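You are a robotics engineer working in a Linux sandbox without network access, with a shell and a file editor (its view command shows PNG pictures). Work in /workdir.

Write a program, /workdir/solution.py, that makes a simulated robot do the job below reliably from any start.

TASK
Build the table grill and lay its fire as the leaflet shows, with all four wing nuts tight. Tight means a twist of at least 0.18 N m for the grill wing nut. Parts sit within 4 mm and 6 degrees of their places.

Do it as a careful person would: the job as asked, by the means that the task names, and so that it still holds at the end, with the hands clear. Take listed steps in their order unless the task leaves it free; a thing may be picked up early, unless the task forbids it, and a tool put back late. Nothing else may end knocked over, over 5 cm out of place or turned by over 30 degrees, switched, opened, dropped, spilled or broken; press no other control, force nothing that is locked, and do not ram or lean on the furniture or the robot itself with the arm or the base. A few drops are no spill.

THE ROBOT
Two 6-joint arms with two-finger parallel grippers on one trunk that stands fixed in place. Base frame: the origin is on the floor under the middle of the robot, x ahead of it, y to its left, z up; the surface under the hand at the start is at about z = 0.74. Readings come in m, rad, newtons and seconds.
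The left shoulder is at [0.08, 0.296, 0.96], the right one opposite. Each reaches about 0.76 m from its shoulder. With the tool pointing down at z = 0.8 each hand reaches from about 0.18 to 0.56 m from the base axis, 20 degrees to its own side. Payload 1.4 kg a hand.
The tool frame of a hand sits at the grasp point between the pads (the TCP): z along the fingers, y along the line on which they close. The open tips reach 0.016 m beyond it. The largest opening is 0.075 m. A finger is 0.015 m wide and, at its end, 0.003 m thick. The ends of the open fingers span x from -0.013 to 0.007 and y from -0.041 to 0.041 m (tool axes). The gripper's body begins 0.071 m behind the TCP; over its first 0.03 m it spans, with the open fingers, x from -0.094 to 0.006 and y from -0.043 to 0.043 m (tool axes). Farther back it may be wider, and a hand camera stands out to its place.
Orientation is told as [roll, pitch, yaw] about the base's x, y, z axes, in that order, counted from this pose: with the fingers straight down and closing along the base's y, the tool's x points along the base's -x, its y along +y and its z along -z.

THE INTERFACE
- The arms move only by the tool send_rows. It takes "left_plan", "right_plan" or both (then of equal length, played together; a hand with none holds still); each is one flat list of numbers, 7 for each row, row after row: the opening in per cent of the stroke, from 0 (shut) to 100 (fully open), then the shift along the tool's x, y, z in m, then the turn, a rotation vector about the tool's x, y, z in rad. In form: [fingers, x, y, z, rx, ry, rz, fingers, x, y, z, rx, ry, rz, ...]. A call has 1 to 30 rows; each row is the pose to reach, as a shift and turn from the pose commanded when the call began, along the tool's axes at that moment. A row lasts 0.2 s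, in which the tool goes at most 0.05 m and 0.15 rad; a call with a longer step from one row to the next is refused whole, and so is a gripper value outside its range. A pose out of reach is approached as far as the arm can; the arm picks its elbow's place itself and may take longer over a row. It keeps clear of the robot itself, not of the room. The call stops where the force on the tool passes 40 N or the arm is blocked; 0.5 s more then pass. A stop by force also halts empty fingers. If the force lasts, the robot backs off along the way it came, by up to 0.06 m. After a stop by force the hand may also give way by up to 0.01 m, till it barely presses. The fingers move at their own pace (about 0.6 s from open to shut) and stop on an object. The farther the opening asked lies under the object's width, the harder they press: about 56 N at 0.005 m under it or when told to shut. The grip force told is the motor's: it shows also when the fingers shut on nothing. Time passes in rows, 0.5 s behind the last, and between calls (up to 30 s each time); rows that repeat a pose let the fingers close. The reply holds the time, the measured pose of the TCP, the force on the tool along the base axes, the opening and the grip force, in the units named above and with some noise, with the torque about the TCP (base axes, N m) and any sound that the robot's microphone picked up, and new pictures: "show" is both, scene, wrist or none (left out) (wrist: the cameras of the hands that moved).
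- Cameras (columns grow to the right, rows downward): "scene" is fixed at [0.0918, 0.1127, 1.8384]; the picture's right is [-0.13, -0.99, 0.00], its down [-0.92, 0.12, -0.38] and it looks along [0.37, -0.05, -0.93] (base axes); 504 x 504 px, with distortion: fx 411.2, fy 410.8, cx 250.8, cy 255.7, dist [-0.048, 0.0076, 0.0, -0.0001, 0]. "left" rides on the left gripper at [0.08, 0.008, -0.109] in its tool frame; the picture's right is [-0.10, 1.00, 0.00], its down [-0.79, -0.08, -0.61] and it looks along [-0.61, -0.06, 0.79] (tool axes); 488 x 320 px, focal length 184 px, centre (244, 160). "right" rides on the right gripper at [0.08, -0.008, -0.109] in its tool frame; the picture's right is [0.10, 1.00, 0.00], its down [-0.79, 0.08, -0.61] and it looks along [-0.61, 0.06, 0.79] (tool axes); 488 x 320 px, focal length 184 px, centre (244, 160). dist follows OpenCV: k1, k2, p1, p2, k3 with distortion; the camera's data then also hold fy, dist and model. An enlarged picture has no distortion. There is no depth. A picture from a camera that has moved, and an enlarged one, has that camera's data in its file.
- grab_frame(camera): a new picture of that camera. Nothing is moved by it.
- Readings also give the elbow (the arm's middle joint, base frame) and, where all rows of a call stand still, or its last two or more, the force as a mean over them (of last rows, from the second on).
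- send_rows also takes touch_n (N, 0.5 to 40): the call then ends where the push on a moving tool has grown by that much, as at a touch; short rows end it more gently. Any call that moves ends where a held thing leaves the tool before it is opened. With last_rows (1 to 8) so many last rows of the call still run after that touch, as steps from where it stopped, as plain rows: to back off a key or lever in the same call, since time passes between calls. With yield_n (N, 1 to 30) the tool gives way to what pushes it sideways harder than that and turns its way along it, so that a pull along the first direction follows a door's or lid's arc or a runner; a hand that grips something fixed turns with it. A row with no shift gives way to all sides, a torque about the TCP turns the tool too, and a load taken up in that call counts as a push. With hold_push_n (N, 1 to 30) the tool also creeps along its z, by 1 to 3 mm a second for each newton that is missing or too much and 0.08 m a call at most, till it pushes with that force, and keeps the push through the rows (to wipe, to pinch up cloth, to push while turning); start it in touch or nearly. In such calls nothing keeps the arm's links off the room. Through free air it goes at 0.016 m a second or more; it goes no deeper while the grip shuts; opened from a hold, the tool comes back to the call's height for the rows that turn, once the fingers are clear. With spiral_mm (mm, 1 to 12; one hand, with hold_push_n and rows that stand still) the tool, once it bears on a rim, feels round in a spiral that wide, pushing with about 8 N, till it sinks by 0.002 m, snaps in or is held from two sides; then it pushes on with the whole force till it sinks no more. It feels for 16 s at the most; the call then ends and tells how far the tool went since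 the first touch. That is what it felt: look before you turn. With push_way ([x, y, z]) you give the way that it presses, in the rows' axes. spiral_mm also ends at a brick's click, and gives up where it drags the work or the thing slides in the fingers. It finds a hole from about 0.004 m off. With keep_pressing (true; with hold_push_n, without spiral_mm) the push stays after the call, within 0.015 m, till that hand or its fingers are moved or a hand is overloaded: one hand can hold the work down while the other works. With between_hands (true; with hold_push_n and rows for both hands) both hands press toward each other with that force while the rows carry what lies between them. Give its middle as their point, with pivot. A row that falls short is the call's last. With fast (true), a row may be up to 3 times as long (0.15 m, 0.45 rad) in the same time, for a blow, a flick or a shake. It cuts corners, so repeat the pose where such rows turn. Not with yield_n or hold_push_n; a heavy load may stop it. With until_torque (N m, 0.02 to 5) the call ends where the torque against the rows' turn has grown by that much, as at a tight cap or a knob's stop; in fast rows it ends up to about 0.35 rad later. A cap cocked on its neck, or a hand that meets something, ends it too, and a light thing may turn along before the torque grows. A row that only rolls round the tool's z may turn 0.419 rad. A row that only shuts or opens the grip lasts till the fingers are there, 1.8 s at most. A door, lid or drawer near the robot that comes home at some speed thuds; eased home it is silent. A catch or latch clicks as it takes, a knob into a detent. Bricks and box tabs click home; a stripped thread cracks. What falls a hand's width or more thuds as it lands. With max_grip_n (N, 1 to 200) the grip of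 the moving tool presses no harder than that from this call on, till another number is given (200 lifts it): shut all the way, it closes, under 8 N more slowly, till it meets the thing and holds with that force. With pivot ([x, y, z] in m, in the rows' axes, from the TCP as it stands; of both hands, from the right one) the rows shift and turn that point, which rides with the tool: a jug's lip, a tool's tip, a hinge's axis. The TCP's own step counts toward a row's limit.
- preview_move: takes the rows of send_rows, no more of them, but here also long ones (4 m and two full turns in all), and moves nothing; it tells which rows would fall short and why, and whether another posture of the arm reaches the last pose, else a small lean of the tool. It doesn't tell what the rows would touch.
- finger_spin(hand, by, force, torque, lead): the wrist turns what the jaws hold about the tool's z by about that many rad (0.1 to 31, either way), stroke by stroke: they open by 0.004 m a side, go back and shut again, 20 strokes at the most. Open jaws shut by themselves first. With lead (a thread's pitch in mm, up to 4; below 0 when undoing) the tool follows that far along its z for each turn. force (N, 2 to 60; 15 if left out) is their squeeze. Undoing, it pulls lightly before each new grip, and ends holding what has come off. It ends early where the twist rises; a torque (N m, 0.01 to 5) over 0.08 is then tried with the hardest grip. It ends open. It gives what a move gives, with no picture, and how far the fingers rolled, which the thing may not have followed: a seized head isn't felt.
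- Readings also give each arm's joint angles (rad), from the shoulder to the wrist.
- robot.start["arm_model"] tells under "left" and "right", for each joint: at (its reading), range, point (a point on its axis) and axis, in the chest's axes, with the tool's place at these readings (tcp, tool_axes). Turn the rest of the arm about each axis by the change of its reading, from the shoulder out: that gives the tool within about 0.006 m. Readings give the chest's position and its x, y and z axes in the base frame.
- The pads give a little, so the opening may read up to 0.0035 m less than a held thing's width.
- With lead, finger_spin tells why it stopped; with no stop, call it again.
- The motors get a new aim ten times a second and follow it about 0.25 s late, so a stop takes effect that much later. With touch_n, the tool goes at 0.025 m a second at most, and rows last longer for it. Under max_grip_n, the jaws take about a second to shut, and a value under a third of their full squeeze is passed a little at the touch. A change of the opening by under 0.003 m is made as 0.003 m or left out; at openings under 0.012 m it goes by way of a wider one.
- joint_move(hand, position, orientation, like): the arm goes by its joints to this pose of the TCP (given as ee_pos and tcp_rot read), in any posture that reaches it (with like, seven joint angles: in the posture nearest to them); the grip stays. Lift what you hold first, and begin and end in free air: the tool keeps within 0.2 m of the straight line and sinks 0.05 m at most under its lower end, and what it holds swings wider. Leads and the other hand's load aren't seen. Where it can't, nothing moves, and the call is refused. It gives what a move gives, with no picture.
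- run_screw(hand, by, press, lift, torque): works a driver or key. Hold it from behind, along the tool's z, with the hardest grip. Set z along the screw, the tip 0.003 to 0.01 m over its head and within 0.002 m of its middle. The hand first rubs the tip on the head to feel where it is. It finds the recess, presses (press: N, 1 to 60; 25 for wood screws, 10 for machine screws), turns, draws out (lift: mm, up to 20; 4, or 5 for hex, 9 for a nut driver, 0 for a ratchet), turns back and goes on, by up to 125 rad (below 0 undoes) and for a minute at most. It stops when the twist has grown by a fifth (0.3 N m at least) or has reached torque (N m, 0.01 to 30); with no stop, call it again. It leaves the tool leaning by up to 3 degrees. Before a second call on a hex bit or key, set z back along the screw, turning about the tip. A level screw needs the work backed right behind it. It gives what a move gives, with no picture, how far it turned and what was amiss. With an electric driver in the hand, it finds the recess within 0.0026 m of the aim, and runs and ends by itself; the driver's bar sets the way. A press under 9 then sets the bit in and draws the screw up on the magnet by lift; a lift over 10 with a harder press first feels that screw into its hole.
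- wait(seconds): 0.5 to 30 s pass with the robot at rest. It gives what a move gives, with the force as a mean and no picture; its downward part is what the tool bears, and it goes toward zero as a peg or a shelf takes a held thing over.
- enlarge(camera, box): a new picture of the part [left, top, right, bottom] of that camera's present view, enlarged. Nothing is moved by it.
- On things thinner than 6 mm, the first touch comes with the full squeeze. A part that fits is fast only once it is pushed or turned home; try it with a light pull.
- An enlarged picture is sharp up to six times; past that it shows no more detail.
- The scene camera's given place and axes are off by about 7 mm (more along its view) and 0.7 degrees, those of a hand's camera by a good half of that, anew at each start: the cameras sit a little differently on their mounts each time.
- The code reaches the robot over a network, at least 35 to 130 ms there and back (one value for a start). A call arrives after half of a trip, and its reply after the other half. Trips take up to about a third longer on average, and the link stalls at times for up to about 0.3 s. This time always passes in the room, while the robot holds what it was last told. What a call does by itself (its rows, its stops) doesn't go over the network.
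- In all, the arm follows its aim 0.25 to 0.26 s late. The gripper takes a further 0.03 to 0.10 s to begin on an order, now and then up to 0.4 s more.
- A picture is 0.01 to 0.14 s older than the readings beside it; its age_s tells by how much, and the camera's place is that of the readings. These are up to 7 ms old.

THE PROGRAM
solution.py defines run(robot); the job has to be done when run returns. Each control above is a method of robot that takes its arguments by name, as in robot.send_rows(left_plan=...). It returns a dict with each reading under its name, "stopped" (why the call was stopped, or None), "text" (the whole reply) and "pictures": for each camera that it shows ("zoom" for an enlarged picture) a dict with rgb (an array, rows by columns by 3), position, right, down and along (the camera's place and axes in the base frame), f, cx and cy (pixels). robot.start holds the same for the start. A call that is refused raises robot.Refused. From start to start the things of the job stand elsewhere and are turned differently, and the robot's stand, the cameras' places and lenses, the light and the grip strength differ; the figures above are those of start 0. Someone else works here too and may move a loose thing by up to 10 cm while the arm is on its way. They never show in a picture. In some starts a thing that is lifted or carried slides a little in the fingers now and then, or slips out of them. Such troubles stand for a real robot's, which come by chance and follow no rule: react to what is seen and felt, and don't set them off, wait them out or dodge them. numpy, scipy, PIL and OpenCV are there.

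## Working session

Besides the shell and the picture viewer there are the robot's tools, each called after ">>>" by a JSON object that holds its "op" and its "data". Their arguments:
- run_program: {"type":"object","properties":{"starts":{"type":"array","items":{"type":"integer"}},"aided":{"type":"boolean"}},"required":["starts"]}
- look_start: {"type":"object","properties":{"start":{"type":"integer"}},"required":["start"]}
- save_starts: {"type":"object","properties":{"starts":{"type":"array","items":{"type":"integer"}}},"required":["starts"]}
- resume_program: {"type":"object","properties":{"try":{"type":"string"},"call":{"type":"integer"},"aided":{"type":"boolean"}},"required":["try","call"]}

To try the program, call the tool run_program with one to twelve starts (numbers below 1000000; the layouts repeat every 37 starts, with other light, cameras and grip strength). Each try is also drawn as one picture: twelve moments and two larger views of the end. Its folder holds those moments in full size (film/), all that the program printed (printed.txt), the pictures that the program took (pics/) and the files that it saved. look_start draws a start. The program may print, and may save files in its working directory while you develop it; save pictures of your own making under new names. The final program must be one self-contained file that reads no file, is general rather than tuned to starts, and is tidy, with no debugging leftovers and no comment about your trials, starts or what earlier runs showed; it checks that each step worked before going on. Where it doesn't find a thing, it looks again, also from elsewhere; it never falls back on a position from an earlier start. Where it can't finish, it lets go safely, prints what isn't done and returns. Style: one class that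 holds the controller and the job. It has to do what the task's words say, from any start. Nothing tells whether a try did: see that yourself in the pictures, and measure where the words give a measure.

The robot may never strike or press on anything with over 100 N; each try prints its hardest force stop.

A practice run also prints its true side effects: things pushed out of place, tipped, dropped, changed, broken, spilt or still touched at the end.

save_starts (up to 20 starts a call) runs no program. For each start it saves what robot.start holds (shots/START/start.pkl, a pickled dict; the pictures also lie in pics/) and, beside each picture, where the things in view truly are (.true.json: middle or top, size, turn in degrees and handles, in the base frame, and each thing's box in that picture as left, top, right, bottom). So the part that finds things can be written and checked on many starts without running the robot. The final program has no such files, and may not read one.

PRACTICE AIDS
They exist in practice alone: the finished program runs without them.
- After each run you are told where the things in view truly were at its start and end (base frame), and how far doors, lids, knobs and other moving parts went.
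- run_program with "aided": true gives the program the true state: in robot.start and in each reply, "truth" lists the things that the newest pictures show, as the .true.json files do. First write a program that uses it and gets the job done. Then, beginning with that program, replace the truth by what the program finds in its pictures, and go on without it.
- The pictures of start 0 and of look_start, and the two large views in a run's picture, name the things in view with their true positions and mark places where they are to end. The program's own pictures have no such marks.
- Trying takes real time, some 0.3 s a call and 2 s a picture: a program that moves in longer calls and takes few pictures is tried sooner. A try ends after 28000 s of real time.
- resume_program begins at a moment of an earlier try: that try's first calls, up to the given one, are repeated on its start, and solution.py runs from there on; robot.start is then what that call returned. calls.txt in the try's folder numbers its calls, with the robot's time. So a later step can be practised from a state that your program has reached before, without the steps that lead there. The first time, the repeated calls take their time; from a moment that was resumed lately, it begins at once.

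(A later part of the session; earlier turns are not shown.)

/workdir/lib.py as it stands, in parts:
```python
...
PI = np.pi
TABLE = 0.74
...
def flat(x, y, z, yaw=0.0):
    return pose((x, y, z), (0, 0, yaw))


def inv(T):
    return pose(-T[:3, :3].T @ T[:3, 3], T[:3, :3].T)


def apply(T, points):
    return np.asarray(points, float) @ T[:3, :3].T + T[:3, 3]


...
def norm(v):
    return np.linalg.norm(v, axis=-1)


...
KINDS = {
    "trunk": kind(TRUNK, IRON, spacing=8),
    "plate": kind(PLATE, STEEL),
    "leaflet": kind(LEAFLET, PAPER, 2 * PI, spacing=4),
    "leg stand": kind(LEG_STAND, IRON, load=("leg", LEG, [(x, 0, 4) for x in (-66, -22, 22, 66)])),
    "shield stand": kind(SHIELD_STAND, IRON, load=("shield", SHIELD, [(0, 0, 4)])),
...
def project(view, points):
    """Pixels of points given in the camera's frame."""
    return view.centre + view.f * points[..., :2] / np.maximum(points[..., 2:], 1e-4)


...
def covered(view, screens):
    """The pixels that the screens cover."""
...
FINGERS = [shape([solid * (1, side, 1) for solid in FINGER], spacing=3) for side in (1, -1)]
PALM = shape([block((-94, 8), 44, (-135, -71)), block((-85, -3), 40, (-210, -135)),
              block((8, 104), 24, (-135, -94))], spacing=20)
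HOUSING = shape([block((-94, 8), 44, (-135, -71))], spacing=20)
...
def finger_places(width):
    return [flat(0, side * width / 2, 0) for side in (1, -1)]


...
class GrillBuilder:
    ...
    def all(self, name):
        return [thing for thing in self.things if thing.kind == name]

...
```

>>> {"op": "run_program", "data": {"starts": [4,5,16,17,19,20], "aided": true}}

```text
start 4: the program ran to its end; ended at 109 s after 104 calls; force stops 0; side effects: none; picture: runs/037_start4/film.png
truly, at the start (base frame, m): grill foot plate middle [0.411, 0.11, 0.752], turned -90.0 degrees; ash pan middle [0.364, 0.473, 0.748], turned -92.0 degrees; grill leg middle [0.535, 0.281, 0.789], turned -90.0 degrees; grill leg middle [0.535, 0.237, 0.789], turned -90.0 degrees; grill leg middle [0.535, 0.193, 0.789], turned -90.0 degrees; grill leg middle [0.535, 0.149, 0.789], turned -90.0 degrees; fire bowl middle [0.557, 0.487, 0.762], turned -156.0 degrees; grill handle middle [0.266, 0.238, 0.747], turned -178.0 degrees; grill handle middle [0.215, 0.004, 0.747], turned -4.0 degrees; charcoal grate middle [0.511, -0.129, 0.747], turned 81.0 degrees; charcoal log middle [0.235, -0.247, 0.754], turned 25.0 degrees; charcoal log middle [0.576, -0.29, 0.754], turned 58.0 degrees; charcoal log middle [0.392, -0.257, 0.754], turned 30.0 degrees; wood-wool firelighter middle [0.264, -0.054, 0.755], turned 154.0 degrees; wood-wool firelighter middle [0.285, -0.326, 0.755], turned 31.0 degrees; cooking rack middle [0.367, -0.111, 0.759], turned -92.0 degrees
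truly, at the end (base frame, m): grill foot plate middle [0.411, 0.11, 0.752], turned -90.0 degrees; ash pan middle [0.364, 0.473, 0.748], turned -92.0 degrees; grill leg middle [0.535, 0.281, 0.789], turned -90.0 degrees; grill leg middle [0.535, 0.237, 0.789], turned -90.0 degrees; grill leg middle [0.535, 0.193, 0.789], turned -90.0 degrees; grill leg middle [0.535, 0.149, 0.789], turned -90.0 degrees; fire bowl middle [0.557, 0.487, 0.762], turned -156.0 degrees; grill handle middle [0.266, 0.238, 0.747], turned -178.0 degrees; grill handle middle [0.215, 0.004, 0.747], turned -4.0 degrees; charcoal grate middle [0.511, -0.129, 0.747], turned 81.0 degrees; charcoal log middle [0.235, -0.247, 0.754], turned 25.0 degrees; charcoal log middle [0.576, -0.29, 0.754], turned 58.0 degrees; charcoal log middle [0.392, -0.257, 0.754], turned 30.0 degrees; wood-wool firelighter middle [0.264, -0.054, 0.755], turned 154.0 degrees; wood-wool firelighter middle [0.285, -0.326, 0.755], turned 31.0 degrees; cooking rack middle [0.367, -0.111, 0.759], turned -92.0 degrees

start 5: the program ran to its end; ended at 113 s after 115 calls; force stops 0; side effects: none; picture: runs/037_start5/film.png
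truly, at the start (base frame, m): grill foot plate middle [0.331, 0.032, 0.752], turned 91.0 degrees; ash pan middle [0.26, 0.323, 0.748], turned -91.0 degrees; grill leg middle [0.485, 0.181, 0.789], turned -90.0 degrees; grill leg middle [0.485, 0.137, 0.789], turned -90.0 degrees; grill leg middle [0.485, 0.093, 0.789], turned -90.0 degrees; grill leg middle [0.485, 0.049, 0.789], turned -90.0 degrees; fire bowl middle [0.491, 0.354, 0.762], turned 107.0 degrees; grill handle middle [0.184, 0.093, 0.747], turned 9.0 degrees; grill handle middle [0.194, -0.103, 0.747], turned -18.0 degrees; charcoal grate middle [0.604, -0.309, 0.747], turned -162.0 degrees; charcoal log middle [0.228, -0.289, 0.754], turned -149.0 degrees; charcoal log middle [0.514, -0.181, 0.754], turned -23.0 degrees; charcoal log middle [0.277, -0.427, 0.754], turned -144.0 degrees; wood-wool firelighter middle [0.342, -0.458, 0.755], turned -150.0 degrees; wood-wool firelighter middle [0.448, -0.152, 0.755], turned 179.0 degrees; cooking rack middle [0.363, -0.248, 0.759], turned -82.0 degrees
truly, at the end (base frame, m): grill foot plate middle [0.331, 0.032, 0.752], turned 91.0 degrees; ash pan middle [0.26, 0.323, 0.748], turned -91.0 degrees; grill leg middle [0.485, 0.181, 0.789], turned -90.0 degrees; grill leg middle [0.485, 0.137, 0.789], turned -90.0 degrees; grill leg middle [0.485, 0.093, 0.789], turned -90.0 degrees; grill leg middle [0.485, 0.049, 0.789], turned -90.0 degrees; fire bowl middle [0.491, 0.354, 0.762], turned 107.0 degrees; grill handle middle [0.184, 0.093, 0.747], turned 9.0 degrees; grill handle middle [0.194, -0.103, 0.747], turned -18.0 degrees; charcoal grate middle [0.604, -0.309, 0.747], turned -162.0 degrees; charcoal log middle [0.228, -0.289, 0.754],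 turned -149.0 degrees; charcoal log middle [0.514, -0.181, 0.754], turned -23.0 degrees; charcoal log middle [0.277, -0.427, 0.754], turned -144.0 degrees; wood-wool firelighter middle [0.342, -0.458, 0.755], turned -150.0 degrees; wood-wool firelighter middle [0.448, -0.152, 0.755], turned 179.0 degrees; cooking rack middle [0.363, -0.248, 0.759], turned -82.0 degrees

start 16: the program ran to its end; ended at 109 s after 107 calls; force stops 0; side effects: none; picture: runs/037_start16/film.png
truly, at the start (base frame, m): grill foot plate middle [0.431, 0.071, 0.752], turned -86.0 degrees; ash pan middle [0.385, 0.446, 0.748], turned -112.0 degrees; grill leg middle [0.585, 0.231, 0.789], turned -90.0 degrees; grill leg middle [0.585, 0.187, 0.789], turned -90.0 degrees; grill leg middle [0.585, 0.143, 0.789], turned -90.0 degrees; grill leg middle [0.585, 0.099, 0.789], turned -90.0 degrees; fire bowl middle [0.637, 0.445, 0.762], turned -167.0 degrees; grill handle middle [0.295, 0.27, 0.747], turned 171.0 degrees; grill handle middle [0.281, -0.014, 0.747], turned 12.0 degrees; charcoal grate middle [0.674, -0.275, 0.747], turned -11.0 degrees; charcoal log middle [0.534, -0.164, 0.754], turned 18.0 degrees; charcoal log middle [0.647, -0.379, 0.754], turned -158.0 degrees; charcoal log middle [0.485, -0.363, 0.754], turned -168.0 degrees; wood-wool firelighter middle [0.387, -0.287, 0.755], turned -124.0 degrees; wood-wool firelighter middle [0.282, -0.222, 0.755], turned -43.0 degrees; cooking rack middle [0.412, -0.154, 0.759], turned 96.0 degrees
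truly, at the end (base frame, m): grill foot plate middle [0.431, 0.071, 0.752], turned -86.0 degrees; ash pan middle [0.385, 0.446, 0.748], turned -112.0 degrees; grill leg middle [0.585, 0.231, 0.789], turned -90.0 degrees; grill leg middle [0.585, 0.187, 0.789], turned -90.0 degrees; grill leg middle [0.585, 0.143, 0.789], turned -90.0 degrees; grill leg middle [0.585, 0.099, 0.789], turned -90.0 degrees; fire bowl middle [0.637, 0.445, 0.762], turned -167.0 degrees; grill handle middle [0.295, 0.27, 0.747], turned 171.0 degrees; grill handle middle [0.281, -0.014, 0.747], turned 12.0 degrees; charcoal grate middle [0.674, -0.275, 0.747], turned -11.0 degrees; charcoal log middle [0.534, -0.164, 0.754], turned 18.0 degrees; charcoal log middle [0.647, -0.379, 0.754], turned -158.0 degrees; charcoal log middle [0.485, -0.363, 0.754], turned -168.0 degrees; wood-wool firelighter middle [0.387, -0.287, 0.755], turned -124.0 degrees; wood-wool firelighter middle [0.282, -0.222, 0.755], turned -43.0 degrees; cooking rack middle [0.412, -0.154, 0.759], turned 96.0 degrees

start 17: the program ran to its end; ended at 102 s after 91 calls; force stops 0; side effects: none; picture: runs/037_start17/film.png
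truly, at the start (base frame, m): grill foot plate middle [0.493, 0.18, 0.752], turned -96.0 degrees; ash pan middle [0.465, 0.609, 0.748], turned -82.0 degrees; grill leg middle [0.635, 0.331, 0.789], turned -90.0 degrees; grill leg middle [0.635, 0.287, 0.789], turned -90.0 degrees; grill leg middle [0.635, 0.243, 0.789], turned -90.0 degrees; grill leg middle [0.635, 0.199, 0.789], turned -90.0 degrees; fire bowl middle [0.753, 0.56, 0.762], turned 51.0 degrees; grill handle middle [0.418, 0.359, 0.747], turned -112.0 degrees; grill handle middle [0.347, 0.166, 0.747], turned -24.0 degrees; charcoal grate middle [0.79, -0.172, 0.747], turned -80.0 degrees; charcoal log middle [0.5, -0.353, 0.754], turned 32.0 degrees; charcoal log middle [0.42, -0.199, 0.754], turned -26.0 degrees; charcoal log middle [0.521, -0.207, 0.754], turned -174.0 degrees; wood-wool firelighter middle [0.498, -0.275, 0.755], turned 8.0 degrees; wood-wool firelighter middle [0.35, 0.067, 0.755], turned 180.0 degrees; cooking rack middle [0.527, -0.057, 0.759], turned 73.0 degrees
truly, at the end (base frame, m): grill foot plate middle [0.493, 0.18, 0.752], turned -96.0 degrees; ash pan middle [0.465, 0.609, 0.748], turned -82.0 degrees; grill leg middle [0.635, 0.331, 0.789], turned -90.0 degrees; grill leg middle [0.635, 0.287, 0.789], turned -90.0 degrees; grill leg middle [0.635, 0.243, 0.789], turned -90.0 degrees; grill leg middle [0.635, 0.199, 0.789], turned -90.0 degrees; fire bowl middle [0.753, 0.56, 0.762], turned 51.0 degrees; grill handle middle [0.418, 0.359, 0.747], turned -112.0 degrees; grill handle middle [0.347, 0.166, 0.747], turned -24.0 degrees; charcoal grate middle [0.79, -0.172, 0.747], turned -80.0 degrees; charcoal log middle [0.5, -0.353, 0.754], turned 32.0 degrees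; charcoal log middle [0.42, -0.199, 0.754], turned -26.0 degrees; charcoal log middle [0.521, -0.207, 0.754], turned -174.0 degrees; wood-wool firelighter middle [0.498, -0.275, 0.755], turned 8.0 degrees; wood-wool firelighter middle [0.35, 0.067, 0.755], turned 180.0 degrees; cooking rack middle [0.527, -0.057, 0.759], turned 73.0 degrees

start 19: the program ran to its end; ended at 118 s after 112 calls; force stops 0; side effects: none; picture: runs/037_start19/film.png
truly, at the start (base frame, m): grill foot plate middle [0.371, 0.175, 0.752], turned -82.0 degrees; ash pan middle [0.341, 0.527, 0.748], turned -156.0 degrees; grill leg middle [0.535, 0.281, 0.789], turned -90.0 degrees; grill leg middle [0.535, 0.237, 0.789], turned -90.0 degrees; grill leg middle [0.535, 0.193, 0.789], turned -90.0 degrees; grill leg middle [0.535, 0.149, 0.789], turned -90.0 degrees; fire bowl middle [0.576, 0.504, 0.762], turned 102.0 degrees; grill handle middle [0.248, 0.205, 0.747], turned 4.0 degrees; grill handle middle [0.225, -0.101, 0.747], turned 165.0 degrees; charcoal grate middle [0.605, -0.167, 0.747], turned -176.0 degrees; charcoal log middle [0.435, -0.421, 0.754], turned -131.0 degrees; charcoal log middle [0.288, -0.307, 0.754], turned -72.0 degrees; charcoal log middle [0.54, -0.315, 0.754], turned -35.0 degrees; wood-wool firelighter middle [0.321, -0.141, 0.755], turned 178.0 degrees; wood-wool firelighter middle [0.507, -0.056, 0.755], turned -157.0 degrees; cooking rack middle [0.421, -0.068, 0.759], turned -84.0 degrees
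truly, at the end (base frame, m): grill foot plate middle [0.371, 0.175, 0.752], turned -82.0 degrees; ash pan middle [0.341, 0.527, 0.748], turned -156.0 degrees; grill leg middle [0.535, 0.281, 0.789], turned -90.0 degrees; grill leg middle [0.535, 0.237, 0.789], turned -90.0 degrees; grill leg middle [0.535, 0.193, 0.789], turned -90.0 degrees; grill leg middle [0.535, 0.149, 0.789], turned -90.0 degrees; fire bowl middle [0.576, 0.504, 0.762], turned 102.0 degrees; grill handle middle [0.248, 0.205, 0.747], turned 4.0 degrees; grill handle middle [0.225, -0.101, 0.747], turned 165.0 degrees; charcoal grate middle [0.605, -0.167, 0.747], turned -176.0 degrees; charcoal log middle [0.435, -0.421, 0.754], turned -131.0 degrees; charcoal log middle [0.54, -0.315, 0.754], turned -35.0 degrees; wood-wool firelighter middle [0.321, -0.141, 0.755], turned 178.0 degrees; wood-wool firelighter middle [0.507, -0.056, 0.755], turned -157.0 degrees; cooking rack middle [0.421, -0.068, 0.759], turned -84.0 degrees; wind shield middle [0.534, 0.045, 0.783], turned -90.0 degrees

start 20: the program ran to its end; ended at 124 s after 113 calls; force stops 0; side effects: none; picture: runs/037_start20/film.png
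truly, at the start (base frame, m): grill foot plate middle [0.402, -0.041, 0.752], turned -87.0 degrees; ash pan middle [0.243, 0.335, 0.748], turned -90.0 degrees; grill leg middle [0.535, 0.131, 0.789], turned -90.0 degrees; grill leg middle [0.535, 0.087, 0.789], turned -90.0 degrees; grill leg middle [0.535, 0.043, 0.789], turned -90.0 degrees; grill leg middle [0.535, -0.001, 0.789], turned -90.0 degrees; fire bowl middle [0.578, 0.374, 0.762], turned 65.0 degrees; grill handle middle [0.308, 0.143, 0.747], turned 90.0 degrees; grill handle middle [0.236, 0.013, 0.747], turned -142.0 degrees; charcoal grate middle [0.507, -0.287, 0.747], turned -93.0 degrees; charcoal log middle [0.556, -0.444, 0.754], turned -167.0 degrees; charcoal log middle [0.356, -0.405, 0.754], turned -13.0 degrees; charcoal log middle [0.651, -0.346, 0.754], turned 105.0 degrees; wood-wool firelighter middle [0.396, -0.523, 0.755], turned -68.0 degrees; wood-wool firelighter middle [0.6, -0.277, 0.755], turned -1.0 degrees; cooking rack middle [0.264, -0.267, 0.759], turned 94.0 degrees
truly, at the end (base frame, m): grill foot plate middle [0.402, -0.041, 0.752], turned -87.0 degrees; ash pan middle [0.243, 0.335, 0.748], turned -90.0 degrees; grill leg middle [0.535, 0.131, 0.789], turned -90.0 degrees; grill leg middle [0.535, 0.087, 0.789], turned -90.0 degrees; grill leg middle [0.535, 0.043, 0.789], turned -90.0 degrees; grill leg middle [0.535, -0.001, 0.789], turned -90.0 degrees; fire bowl middle [0.578, 0.374, 0.762], turned 65.0 degrees; grill handle middle [0.308, 0.143, 0.747], turned 90.0 degrees; grill handle middle [0.236, 0.013, 0.747], turned -142.0 degrees; charcoal grate middle [0.507, -0.287, 0.747], turned -93.0 degrees; charcoal log middle [0.556, -0.444, 0.754],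 turned -167.0 degrees; charcoal log middle [0.356, -0.405, 0.754], turned -13.0 degrees; charcoal log middle [0.651, -0.346, 0.754], turned 105.0 degrees; wood-wool firelighter middle [0.396, -0.523, 0.755], turned -68.0 degrees; wood-wool firelighter middle [0.6, -0.277, 0.755], turned -1.0 degrees; cooking rack middle [0.264, -0.267, 0.759], turned 94.0 degrees
```

>>> {"op": "run_program", "data": {"starts": [24,39,46,49,50,60], "aided": true}}

```text
start 24: the program ran to its end; ended at 130 s after 119 calls; force stops 0; side effects: none; picture: runs/038_start24/film.png
truly, at the start (base frame, m): grill foot plate middle [0.37, 0.103, 0.752], turned -89.0 degrees; ash pan middle [0.295, 0.389, 0.748], turned -94.0 degrees; grill leg middle [0.535, 0.181, 0.789], turned -90.0 degrees; grill leg middle [0.535, 0.137, 0.789], turned -90.0 degrees; grill leg middle [0.535, 0.093, 0.789], turned -90.0 degrees; grill leg middle [0.535, 0.049, 0.789], turned -90.0 degrees; fire bowl middle [0.584, 0.444, 0.762], turned 141.0 degrees; grill handle middle [0.245, 0.066, 0.747], turned -3.0 degrees; grill handle middle [0.239, -0.091, 0.747], turned 23.0 degrees; charcoal grate middle [0.676, -0.394, 0.747], turned -174.0 degrees; charcoal log middle [0.584, -0.26, 0.754], turned 63.0 degrees; charcoal log middle [0.245, -0.265, 0.754], turned 122.0 degrees; charcoal log middle [0.54, -0.343, 0.754], turned 62.0 degrees; wood-wool firelighter middle [0.446, -0.448, 0.755], turned -114.0 degrees; wood-wool firelighter middle [0.457, -0.079, 0.755], turned -138.0 degrees; cooking rack middle [0.416, -0.232, 0.759], turned -70.0 degrees
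truly, at the end (base frame, m): grill foot plate middle [0.37, 0.103, 0.752], turned -89.0 degrees; ash pan middle [0.295, 0.389, 0.748], turned -94.0 degrees; grill leg middle [0.535, 0.181, 0.789], turned -90.0 degrees; grill leg middle [0.535, 0.137, 0.789], turned -90.0 degrees; grill leg middle [0.535, 0.093, 0.789], turned -90.0 degrees; grill leg middle [0.535, 0.049, 0.789], turned -90.0 degrees; fire bowl middle [0.584, 0.444, 0.762], turned 141.0 degrees; grill handle middle [0.245, 0.066, 0.747], turned -3.0 degrees; grill handle middle [0.239, -0.091, 0.747], turned 23.0 degrees; charcoal grate middle [0.676, -0.394, 0.747], turned -174.0 degrees; charcoal log middle [0.584, -0.26, 0.754], turned 63.0 degrees; charcoal log middle [0.245, -0.265, 0.754], turned 122.0 degrees; charcoal log middle [0.54, -0.343, 0.754], turned 62.0 degrees; wood-wool firelighter middle [0.446, -0.448, 0.755], turned -114.0 degrees; wood-wool firelighter middle [0.457, -0.079, 0.755], turned -138.0 degrees; cooking rack middle [0.416, -0.232, 0.759], turned -70.0 degrees

start 39: the program ran to its end; ended at 136 s after 119 calls; force stops 0; side effects: none; picture: runs/038_start39/film.png
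truly, at the start (base frame, m): grill foot plate middle [0.476, 0.143, 0.752], turned -89.0 degrees; ash pan middle [0.392, 0.428, 0.748], turned 93.0 degrees; grill leg middle [0.585, 0.281, 0.789], turned -90.0 degrees; grill leg middle [0.585, 0.237, 0.789], turned -90.0 degrees; grill leg middle [0.585, 0.193, 0.789], turned -90.0 degrees; grill leg middle [0.585, 0.149, 0.789], turned -90.0 degrees; fire bowl middle [0.587, 0.44, 0.762], turned 9.0 degrees; grill handle middle [0.326, 0.22, 0.747], turned 2.0 degrees; grill handle middle [0.303, -0.04, 0.747], turned -1.0 degrees; charcoal grate middle [0.618, -0.157, 0.747], turned 180.0 degrees; charcoal log middle [0.34, -0.338, 0.754], turned -3.0 degrees; charcoal log middle [0.533, -0.373, 0.754], turned 56.0 degrees; charcoal log middle [0.542, -0.066, 0.754], turned 4.0 degrees; wood-wool firelighter middle [0.263, -0.113, 0.755], turned -107.0 degrees; wood-wool firelighter middle [0.429, -0.296, 0.755], turned -71.0 degrees; cooking rack middle [0.415, -0.163, 0.759], turned 119.0 degrees
truly, at the end (base frame, m): grill foot plate middle [0.476, 0.143, 0.752], turned -89.0 degrees; ash pan middle [0.392, 0.428, 0.748], turned 93.0 degrees; grill leg middle [0.585, 0.281, 0.789], turned -90.0 degrees; grill leg middle [0.585, 0.237, 0.789], turned -90.0 degrees; grill leg middle [0.585, 0.193, 0.789], turned -90.0 degrees; grill leg middle [0.585, 0.149, 0.789], turned -90.0 degrees; fire bowl middle [0.587, 0.44, 0.762], turned 9.0 degrees; grill handle middle [0.326, 0.22, 0.747], turned 2.0 degrees; grill handle middle [0.303, -0.04, 0.747], turned -1.0 degrees; charcoal grate middle [0.618, -0.157, 0.747], turned 180.0 degrees; charcoal log middle [0.34, -0.338, 0.754], turned -3.0 degrees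; charcoal log middle [0.533, -0.373, 0.754], turned 56.0 degrees; charcoal log middle [0.542, -0.066, 0.754], turned 4.0 degrees; wood-wool firelighter middle [0.263, -0.113, 0.755], turned -107.0 degrees; wood-wool firelighter middle [0.429, -0.296, 0.755], turned -71.0 degrees; cooking rack middle [0.415, -0.163, 0.759], turned 119.0 degrees

start 46: the program ran to its end; ended at 118 s after 112 calls; force stops 0; side effects: none; picture: runs/038_start46/film.png
truly, at the start (base frame, m): grill foot plate middle [0.415, 0.14, 0.752], turned -99.0 degrees; ash pan middle [0.325, 0.5, 0.748], turned 96.0 degrees; grill leg middle [0.535, 0.281, 0.789], turned -90.0 degrees; grill leg middle [0.535, 0.237, 0.789], turned -90.0 degrees; grill leg middle [0.535, 0.193, 0.789], turned -90.0 degrees; grill leg middle [0.535, 0.149, 0.789], turned -90.0 degrees; fire bowl middle [0.507, 0.472, 0.762], turned -97.0 degrees; grill handle middle [0.257, 0.372, 0.747], turned -95.0 degrees; grill handle middle [0.215, 0.003, 0.747], turned -166.0 degrees; charcoal grate middle [0.581, -0.139, 0.747], turned 100.0 degrees; charcoal log middle [0.54, -0.261, 0.754], turned -90.0 degrees; charcoal log middle [0.289, -0.271, 0.754], turned -42.0 degrees; charcoal log middle [0.606, 0.039, 0.754], turned -64.0 degrees; wood-wool firelighter middle [0.233, 0.116, 0.755], turned 176.0 degrees; wood-wool firelighter middle [0.391, -0.266, 0.755], turned -103.0 degrees; cooking rack middle [0.358, -0.104, 0.759], turned -43.0 degrees
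truly, at the end (base frame, m): grill foot plate middle [0.415, 0.14, 0.752], turned -99.0 degrees; ash pan middle [0.325, 0.5, 0.748], turned 96.0 degrees; grill leg middle [0.535, 0.281, 0.789], turned -90.0 degrees; grill leg middle [0.535, 0.237, 0.789], turned -90.0 degrees; grill leg middle [0.535, 0.193, 0.789], turned -90.0 degrees; grill leg middle [0.535, 0.149, 0.789], turned -90.0 degrees; fire bowl middle [0.507, 0.472, 0.762], turned -97.0 degrees; grill handle middle [0.257, 0.372, 0.747], turned -95.0 degrees; grill handle middle [0.215, 0.003, 0.747], turned -166.0 degrees; charcoal grate middle [0.581, -0.139, 0.747], turned 100.0 degrees; charcoal log middle [0.54, -0.261, 0.754], turned -90.0 degrees; charcoal log middle [0.289, -0.271, 0.754], turned -42.0 degrees; charcoal log middle [0.606, 0.039, 0.754], turned -64.0 degrees; wood-wool firelighter middle [0.233, 0.116, 0.755], turned 176.0 degrees; wood-wool firelighter middle [0.391, -0.266, 0.755], turned -103.0 degrees; cooking rack middle [0.358, -0.104, 0.759], turned -43.0 degrees

start 49: the program ran to its end; ended at 147 s after 124 calls; force stops 0; side effects: none; picture: runs/038_start49/film.png
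truly, at the start (base frame, m): grill foot plate middle [0.392, 0.043, 0.752], turned -94.0 degrees; ash pan middle [0.355, 0.278, 0.748], turned 101.0 degrees; grill leg middle [0.535, 0.181, 0.789], turned -90.0 degrees; grill leg middle [0.535, 0.137, 0.789], turned -90.0 degrees; grill leg middle [0.535, 0.093, 0.789], turned -90.0 degrees; grill leg middle [0.535, 0.049, 0.789], turned -90.0 degrees; fire bowl middle [0.539, 0.374, 0.762], turned 95.0 degrees; grill handle middle [0.238, 0.098, 0.747], turned -1.0 degrees; grill handle middle [0.274, -0.069, 0.747], turned 6.0 degrees; charcoal grate middle [0.558, -0.224, 0.747], turned -94.0 degrees; charcoal log middle [0.326, -0.371, 0.754], turned 98.0 degrees; charcoal log middle [0.654, -0.405, 0.754], turned -101.0 degrees; charcoal log middle [0.452, -0.331, 0.754], turned 161.0 degrees; wood-wool firelighter middle [0.329, -0.517, 0.755], turned 156.0 degrees; wood-wool firelighter middle [0.228, -0.079, 0.755], turned -99.0 degrees; cooking rack middle [0.296, -0.242, 0.759], turned -20.0 degrees
truly, at the end (base frame, m): grill foot plate middle [0.392, 0.043, 0.752], turned -94.0 degrees; ash pan middle [0.355, 0.278, 0.748], turned 101.0 degrees; grill leg middle [0.535, 0.181, 0.789], turned -90.0 degrees; grill leg middle [0.535, 0.137, 0.789], turned -90.0 degrees; grill leg middle [0.535, 0.093, 0.789], turned -90.0 degrees; grill leg middle [0.535, 0.049, 0.789], turned -90.0 degrees; fire bowl middle [0.539, 0.374, 0.762], turned 95.0 degrees; grill handle middle [0.238, 0.098, 0.747], turned -1.0 degrees; grill handle middle [0.274, -0.069, 0.747], turned 6.0 degrees; charcoal grate middle [0.558, -0.224, 0.747], turned -94.0 degrees; charcoal log middle [0.326, -0.371, 0.754], turned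 98.0 degrees; charcoal log middle [0.654, -0.405, 0.754], turned -101.0 degrees; charcoal log middle [0.452, -0.331, 0.754], turned 161.0 degrees; wood-wool firelighter middle [0.329, -0.517, 0.755], turned 156.0 degrees; wood-wool firelighter middle [0.228, -0.079, 0.755], turned -99.0 degrees; cooking rack middle [0.296, -0.242, 0.759], turned -20.0 degrees

start 50: the program ran to its end; ended at 123 s after 116 calls; force stops 0; side effects: none; picture: runs/038_start50/film.png
truly, at the start (base frame, m): grill foot plate middle [0.45, 0.153, 0.752], turned -73.0 degrees; ash pan middle [0.377, 0.433, 0.748], turned -99.0 degrees; grill leg middle [0.585, 0.281, 0.789], turned -90.0 degrees; grill leg middle [0.585, 0.237, 0.789], turned -90.0 degrees; grill leg middle [0.585, 0.193, 0.789], turned -90.0 degrees; grill leg middle [0.585, 0.149, 0.789], turned -90.0 degrees; fire bowl middle [0.574, 0.432, 0.762], turned -88.0 degrees; grill handle middle [0.278, 0.174, 0.747], turned 34.0 degrees; grill handle middle [0.307, -0.026, 0.747], turned 179.0 degrees; charcoal grate middle [0.583, -0.104, 0.747], turned 174.0 degrees; charcoal log middle [0.33, -0.317, 0.754], turned 49.0 degrees; charcoal log middle [0.367, -0.229, 0.754], turned 98.0 degrees; charcoal log middle [0.592, -0.295, 0.754], turned -87.0 degrees; wood-wool firelighter middle [0.278, 0.077, 0.755], turned 102.0 degrees; wood-wool firelighter middle [0.267, -0.154, 0.755], turned -117.0 degrees; cooking rack middle [0.42, -0.103, 0.759], turned -93.0 degrees
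truly, at the end (base frame, m): grill foot plate middle [0.45, 0.153, 0.752], turned -73.0 degrees; ash pan middle [0.377, 0.433, 0.748], turned -99.0 degrees; grill leg middle [0.585, 0.281, 0.789], turned -90.0 degrees; grill leg middle [0.585, 0.237, 0.789], turned -90.0 degrees; grill leg middle [0.585, 0.193, 0.789], turned -90.0 degrees; grill leg middle [0.585, 0.149, 0.789], turned -90.0 degrees; fire bowl middle [0.574, 0.432, 0.762], turned -88.0 degrees; grill handle middle [0.278, 0.174, 0.747], turned 34.0 degrees; grill handle middle [0.307, -0.026, 0.747], turned 179.0 degrees; charcoal grate middle [0.583, -0.104, 0.747], turned 174.0 degrees; charcoal log middle [0.33, -0.317, 0.754], turned 49.0 degrees; charcoal log middle [0.367, -0.229, 0.754], turned 98.0 degrees; charcoal log middle [0.592, -0.295, 0.754], turned -87.0 degrees; wood-wool firelighter middle [0.278, 0.077, 0.755], turned 102.0 degrees; wood-wool firelighter middle [0.267, -0.154, 0.755], turned -117.0 degrees; cooking rack middle [0.42, -0.103, 0.759], turned -93.0 degrees

start 60: the program ran to its end; ended at 144 s after 126 calls; force stops 0; side effects: none; picture: runs/038_start60/film.png
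truly, at the start (base frame, m): grill foot plate middle [0.393, 0.006, 0.752], turned -91.0 degrees; ash pan middle [0.343, 0.517, 0.748], turned -66.0 degrees; grill leg middle [0.535, 0.181, 0.789], turned -90.0 degrees; grill leg middle [0.535, 0.137, 0.789], turned -90.0 degrees; grill leg middle [0.535, 0.093, 0.789], turned -90.0 degrees; grill leg middle [0.535, 0.049, 0.789], turned -90.0 degrees; fire bowl middle [0.509, 0.403, 0.762], turned 83.0 degrees; grill handle middle [0.35, 0.218, 0.747], turned -79.0 degrees; grill handle middle [0.5, -0.035, 0.747], turned 177.0 degrees; charcoal grate middle [0.511, -0.232, 0.747], turned -93.0 degrees; charcoal log middle [0.26, -0.392, 0.754], turned -173.0 degrees; charcoal log middle [0.395, -0.429, 0.754], turned -86.0 degrees; charcoal log middle [0.632, -0.326, 0.754], turned 41.0 degrees; wood-wool firelighter middle [0.225, -0.042, 0.755], turned 6.0 degrees; wood-wool firelighter middle [0.278, 0.16, 0.755], turned 32.0 degrees; cooking rack middle [0.329, -0.251, 0.759], turned -100.0 degrees
truly, at the end (base frame, m): grill foot plate middle [0.393, 0.006, 0.752], turned -91.0 degrees; ash pan middle [0.343, 0.517, 0.748], turned -66.0 degrees; grill leg middle [0.535, 0.181, 0.789], turned -90.0 degrees; grill leg middle [0.535, 0.137, 0.789], turned -90.0 degrees; grill leg middle [0.535, 0.093, 0.789], turned -90.0 degrees; grill leg middle [0.535, 0.049, 0.789], turned -90.0 degrees; fire bowl middle [0.509, 0.403, 0.762], turned 83.0 degrees; grill handle middle [0.35, 0.218, 0.747], turned -79.0 degrees; grill handle middle [0.5, -0.035, 0.747], turned 177.0 degrees; charcoal grate middle [0.511, -0.232, 0.747], turned -93.0 degrees; charcoal log middle [0.26, -0.392, 0.754], turned -173.0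 degrees; charcoal log middle [0.395, -0.429, 0.754], turned -86.0 degrees; charcoal log middle [0.632, -0.326, 0.754], turned 41.0 degrees; wood-wool firelighter middle [0.225, -0.042, 0.755], turned 6.0 degrees; wood-wool firelighter middle [0.278, 0.16, 0.755], turned 32.0 degrees; cooking rack middle [0.329, -0.251, 0.759], turned -100.0 degrees
```

```bash
cd /workdir; for r in runs/037* runs/038*; do echo $r $(ls -la $r/bench.pkl | awk '{print $5}') $(grep -c "no view\|TROUBLE" $r/log.txt); done; df -h . | tail -1
```

```text
runs/037_start16 9382485 0
runs/037_start17 9214806 0
runs/037_start19 9615534 0
runs/037_start20 9180151 0
runs/037_start4 9687070 0
runs/037_start5 11286809 0
runs/038_start24 9447297 0
runs/038_start39 9713199 0
runs/038_start46 10756100 0
runs/038_start49 10540318 0
runs/038_start50 10560656 0
runs/038_start60 10731435 0
/dev/vda        252G  3.6G   78G   5% /
```

```bash
cd /workdir; cat > bench.py <<'EOF'
import pickle,glob,json,collections
from lib import *
cv2.setNumThreads(1)
np.set_printoptions(precision=2,suppress=True,linewidth=200)
K={'grill foot plate':'plate','ash pan':'pan','fire bowl':'bowl','grill handle':'handle','charcoal grate':'grate','charcoal log':'log','wood-wool firelighter':'lighter','cooking rack':'rack','grill wing nut':'nut','wind shield':'shield stand'}
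RUNS=sorted(glob.glob('runs/03[78]_start*'),key=lambda r:int(r.split('start')[1]))
def load(run):
    out,tr=pickle.load(open(run+'/bench.pkl','rb'))
    T=[]
    for t in tr:
        if t['name'] in K and all(k!=K[t['name']] or norm(P[:2,3]-t['centre'][:2])>.01 for k,P in T): T.append((K[t['name']],flat(*t['centre'][:2],TABLE,np.radians(t['yaw']))))
    legs=np.array([t['centre'] for t in tr if t['name']=='grill leg'])
    T.append(('leg stand',flat(legs[:,0].mean(),(legs[:,1].max()+legs[:,1].min())/2,TABLE,PI/2)))
    # truth frame -> estimate's frame
    A=[];B=[]
    for k,P in out[-1]['things']:
        c=[Q for n,Q in T if n==k and k in('plate','bowl','pan','grate','log') and norm((Q-P)[:2,3])<.03]
        if c: A.append(c[0][:2,3]);B.append(P[:2,3])
    A=np.array(A);B=np.array(B); a=A-A.mean(0); b=B-B.mean(0); yaw=np.arctan2((a[:,0]*b[:,1]-a[:,1]*b[:,0]).sum(),(a*b).sum())
    M=flat(*B.mean(0),0,yaw)@flat(*-A.mean(0),0)
    T=[(k,M@P) for k,P in T]+[(k,P) for k,P in out[-1]['things'] if k=='leaflet']
    views=[]
    for o in out:
        v=Bag(rgb=cv2.imdecode(o['jpg'],1).astype(np.float32),f=o['f'],centre=o['centre'],size=o['size'],told=o['told'],faint=.035,eye=o['eye'],tag=o['tag'],cam=o['cam'])
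        back=inv(v.eye); v.fixed=[(KINDS['trunk'].body,back,.0003)]
        for n,tool,w in o['tools']:
            v.fixed+=[(b,back@tool@p,.001) for b,p in zip(FINGERS,finger_places(w))]+[(HOUSING if n==v.cam else PALM,back@tool,.002)]
        views.append(v)
    return views,T,out
if __name__=='__main__':
    for r in RUNS:
        views,T,out=load(r)
        print(r,dict(collections.Counter(k for k,_ in T)).values(),len(T),'| survey',len(out[0]['things']),views[0].told[:3,3],views[0].size,views[1].size)
    print(set(t['name'] for t in pickle.load(open(r+'/bench.pkl','rb'))[1]),collections.Counter(k for k,_ in T))
    ims=[]
    for r in RUNS:
        v=load(r)[0][0]; ims.append(cv2.resize((255*(v.rgb/255)**.8).astype(np.uint8)[...,::-1],(480,400),interpolation=cv2.INTER_AREA))
    cv2.imwrite('v/b.jpg',np.vstack([np.hstack(ims[i:i+4]) for i in (0,4,8)]))
EOF
python3 bench.py
```

```text
runs/037_start4 dict_values([1, 3, 1, 1, 1, 1, 2, 2, 1, 1]) 14 | survey 22 [ 0.11 -0.05  1.86] [1197 1092] [924 606]
runs/037_start5 dict_values([3, 2, 1, 2, 1, 1, 1, 1, 1, 1]) 14 | survey 15 [ 0.13 -0.91  1.22] [994 987] [924 606]
runs/037_start16 dict_values([2, 1, 2, 1, 1, 1, 3, 1, 1, 1]) 14 | survey 23 [0.05 0.75 1.54] [1296 1121] [924 606]
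runs/037_start17 dict_values([2, 1, 3, 1, 1, 1, 1, 2, 1, 1]) 14 | survey 20 [-0.13 -0.53  1.97] [945 789] [924 606]
runs/037_start19 dict_values([3, 2, 1, 2, 1, 1, 1, 1, 1, 1]) 14 | survey 17 [0.01 0.99 1.32] [1296  997] [924 606]
runs/037_start20 dict_values([1, 3, 2, 1, 1, 1, 1, 2, 1, 1]) 14 | survey 24 [0.09 1.14 1.64] [892 744] [924 606]
runs/038_start24 dict_values([2, 3, 2, 1, 1, 1, 1, 1, 1, 1]) 14 | survey 24 [-0.11  0.64  2.06] [1112  988] [924 606]
runs/038_start39 dict_values([1, 1, 1, 3, 1, 2, 2, 1, 1]) 13 | survey 24 [ 0.14 -0.05  1.86] [1514 1105] [924 606]
runs/038_start46 dict_values([3, 1, 1, 1, 2, 1, 2, 1, 1, 1]) 14 | survey 25 [0.16 0.02 1.86] [1528 1201] [924 606]
runs/038_start49 dict_values([2, 1, 1, 1, 1, 2, 1, 3, 1, 1]) 14 | survey 25 [ 0.14 -0.14  1.89] [1458 1419] [924 606]
runs/038_start50 dict_values([1, 2, 1, 1, 2, 1, 3, 1, 1, 1]) 14 | survey 25 [0.21 0.29 1.82] [1290 1227] [924 606]
runs/038_start60 dict_values([2, 2, 1, 1, 1, 1, 1, 3, 1, 1]) 14 | survey 25 [0.17 0.13 1.88] [1430 1166] [924 606]
{'grill handle', 'cooking rack', 'charcoal grate', 'grill leg', 'charcoal log', 'wood-wool firelighter', 'grill foot plate', 'ash pan', 'fire bowl'} Counter({'log': 3, 'lighter': 2, 'handle': 2, 'pan': 1, 'plate': 1, 'grate': 1, 'bowl': 1, 'rack': 1, 'leg stand': 1, 'leaflet': 1})
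```

View /workdir/v/b.jpg

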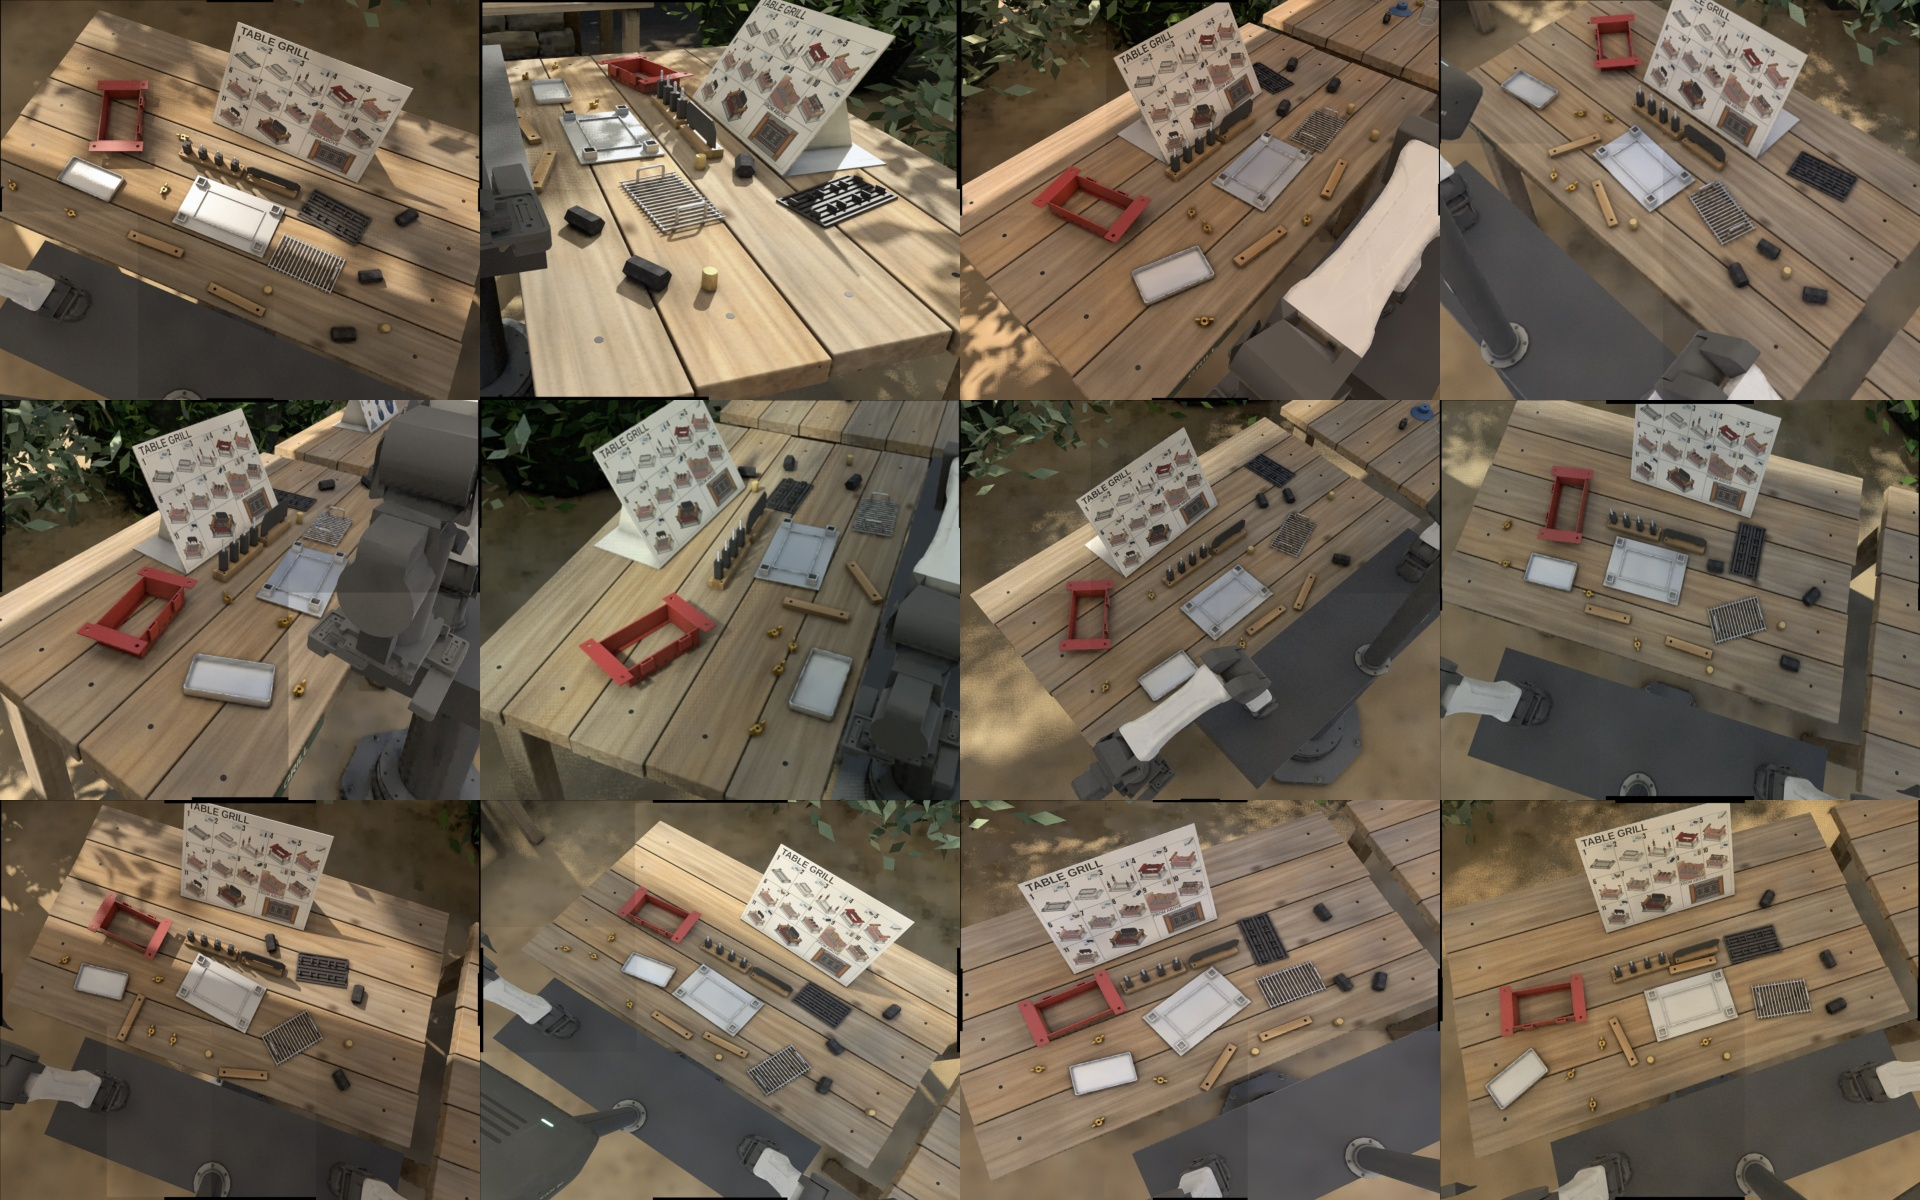

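```bash
cd /workdir; cat > b1.py <<'EOF'
from bench import *
import sys
views,T,out=load([r for r in RUNS if r.endswith('start'+sys.argv[1])][0])
ims=[]
for v in views[1:]:
    im=(255*(v.rgb/255)**.8).astype(np.uint8)[...,::-1].copy(); m=covered(v,v.fixed); im[m]=im[m]//2+(60,0,60)
    for k,P in T:
        p=apply(inv(v.eye)@P,(0,0,.01))
        if p[2]>.05: cv2.circle(im,tuple(project(v,p).astype(int).tolist()),4,(0,255,0),-1)
    cv2.putText(im,str(v.tag)+v.cam,(5,25),0,.8,(0,255,255),2)
    ims.append(cv2.resize(im,(616,404),interpolation=cv2.INTER_AREA))
cv2.imwrite('v/b.jpg',np.vstack([np.hstack(ims[i:i+3]) for i in (0,3,6,9)]))
EOF
python3 b1.py 5
```

```text
(no output)
```

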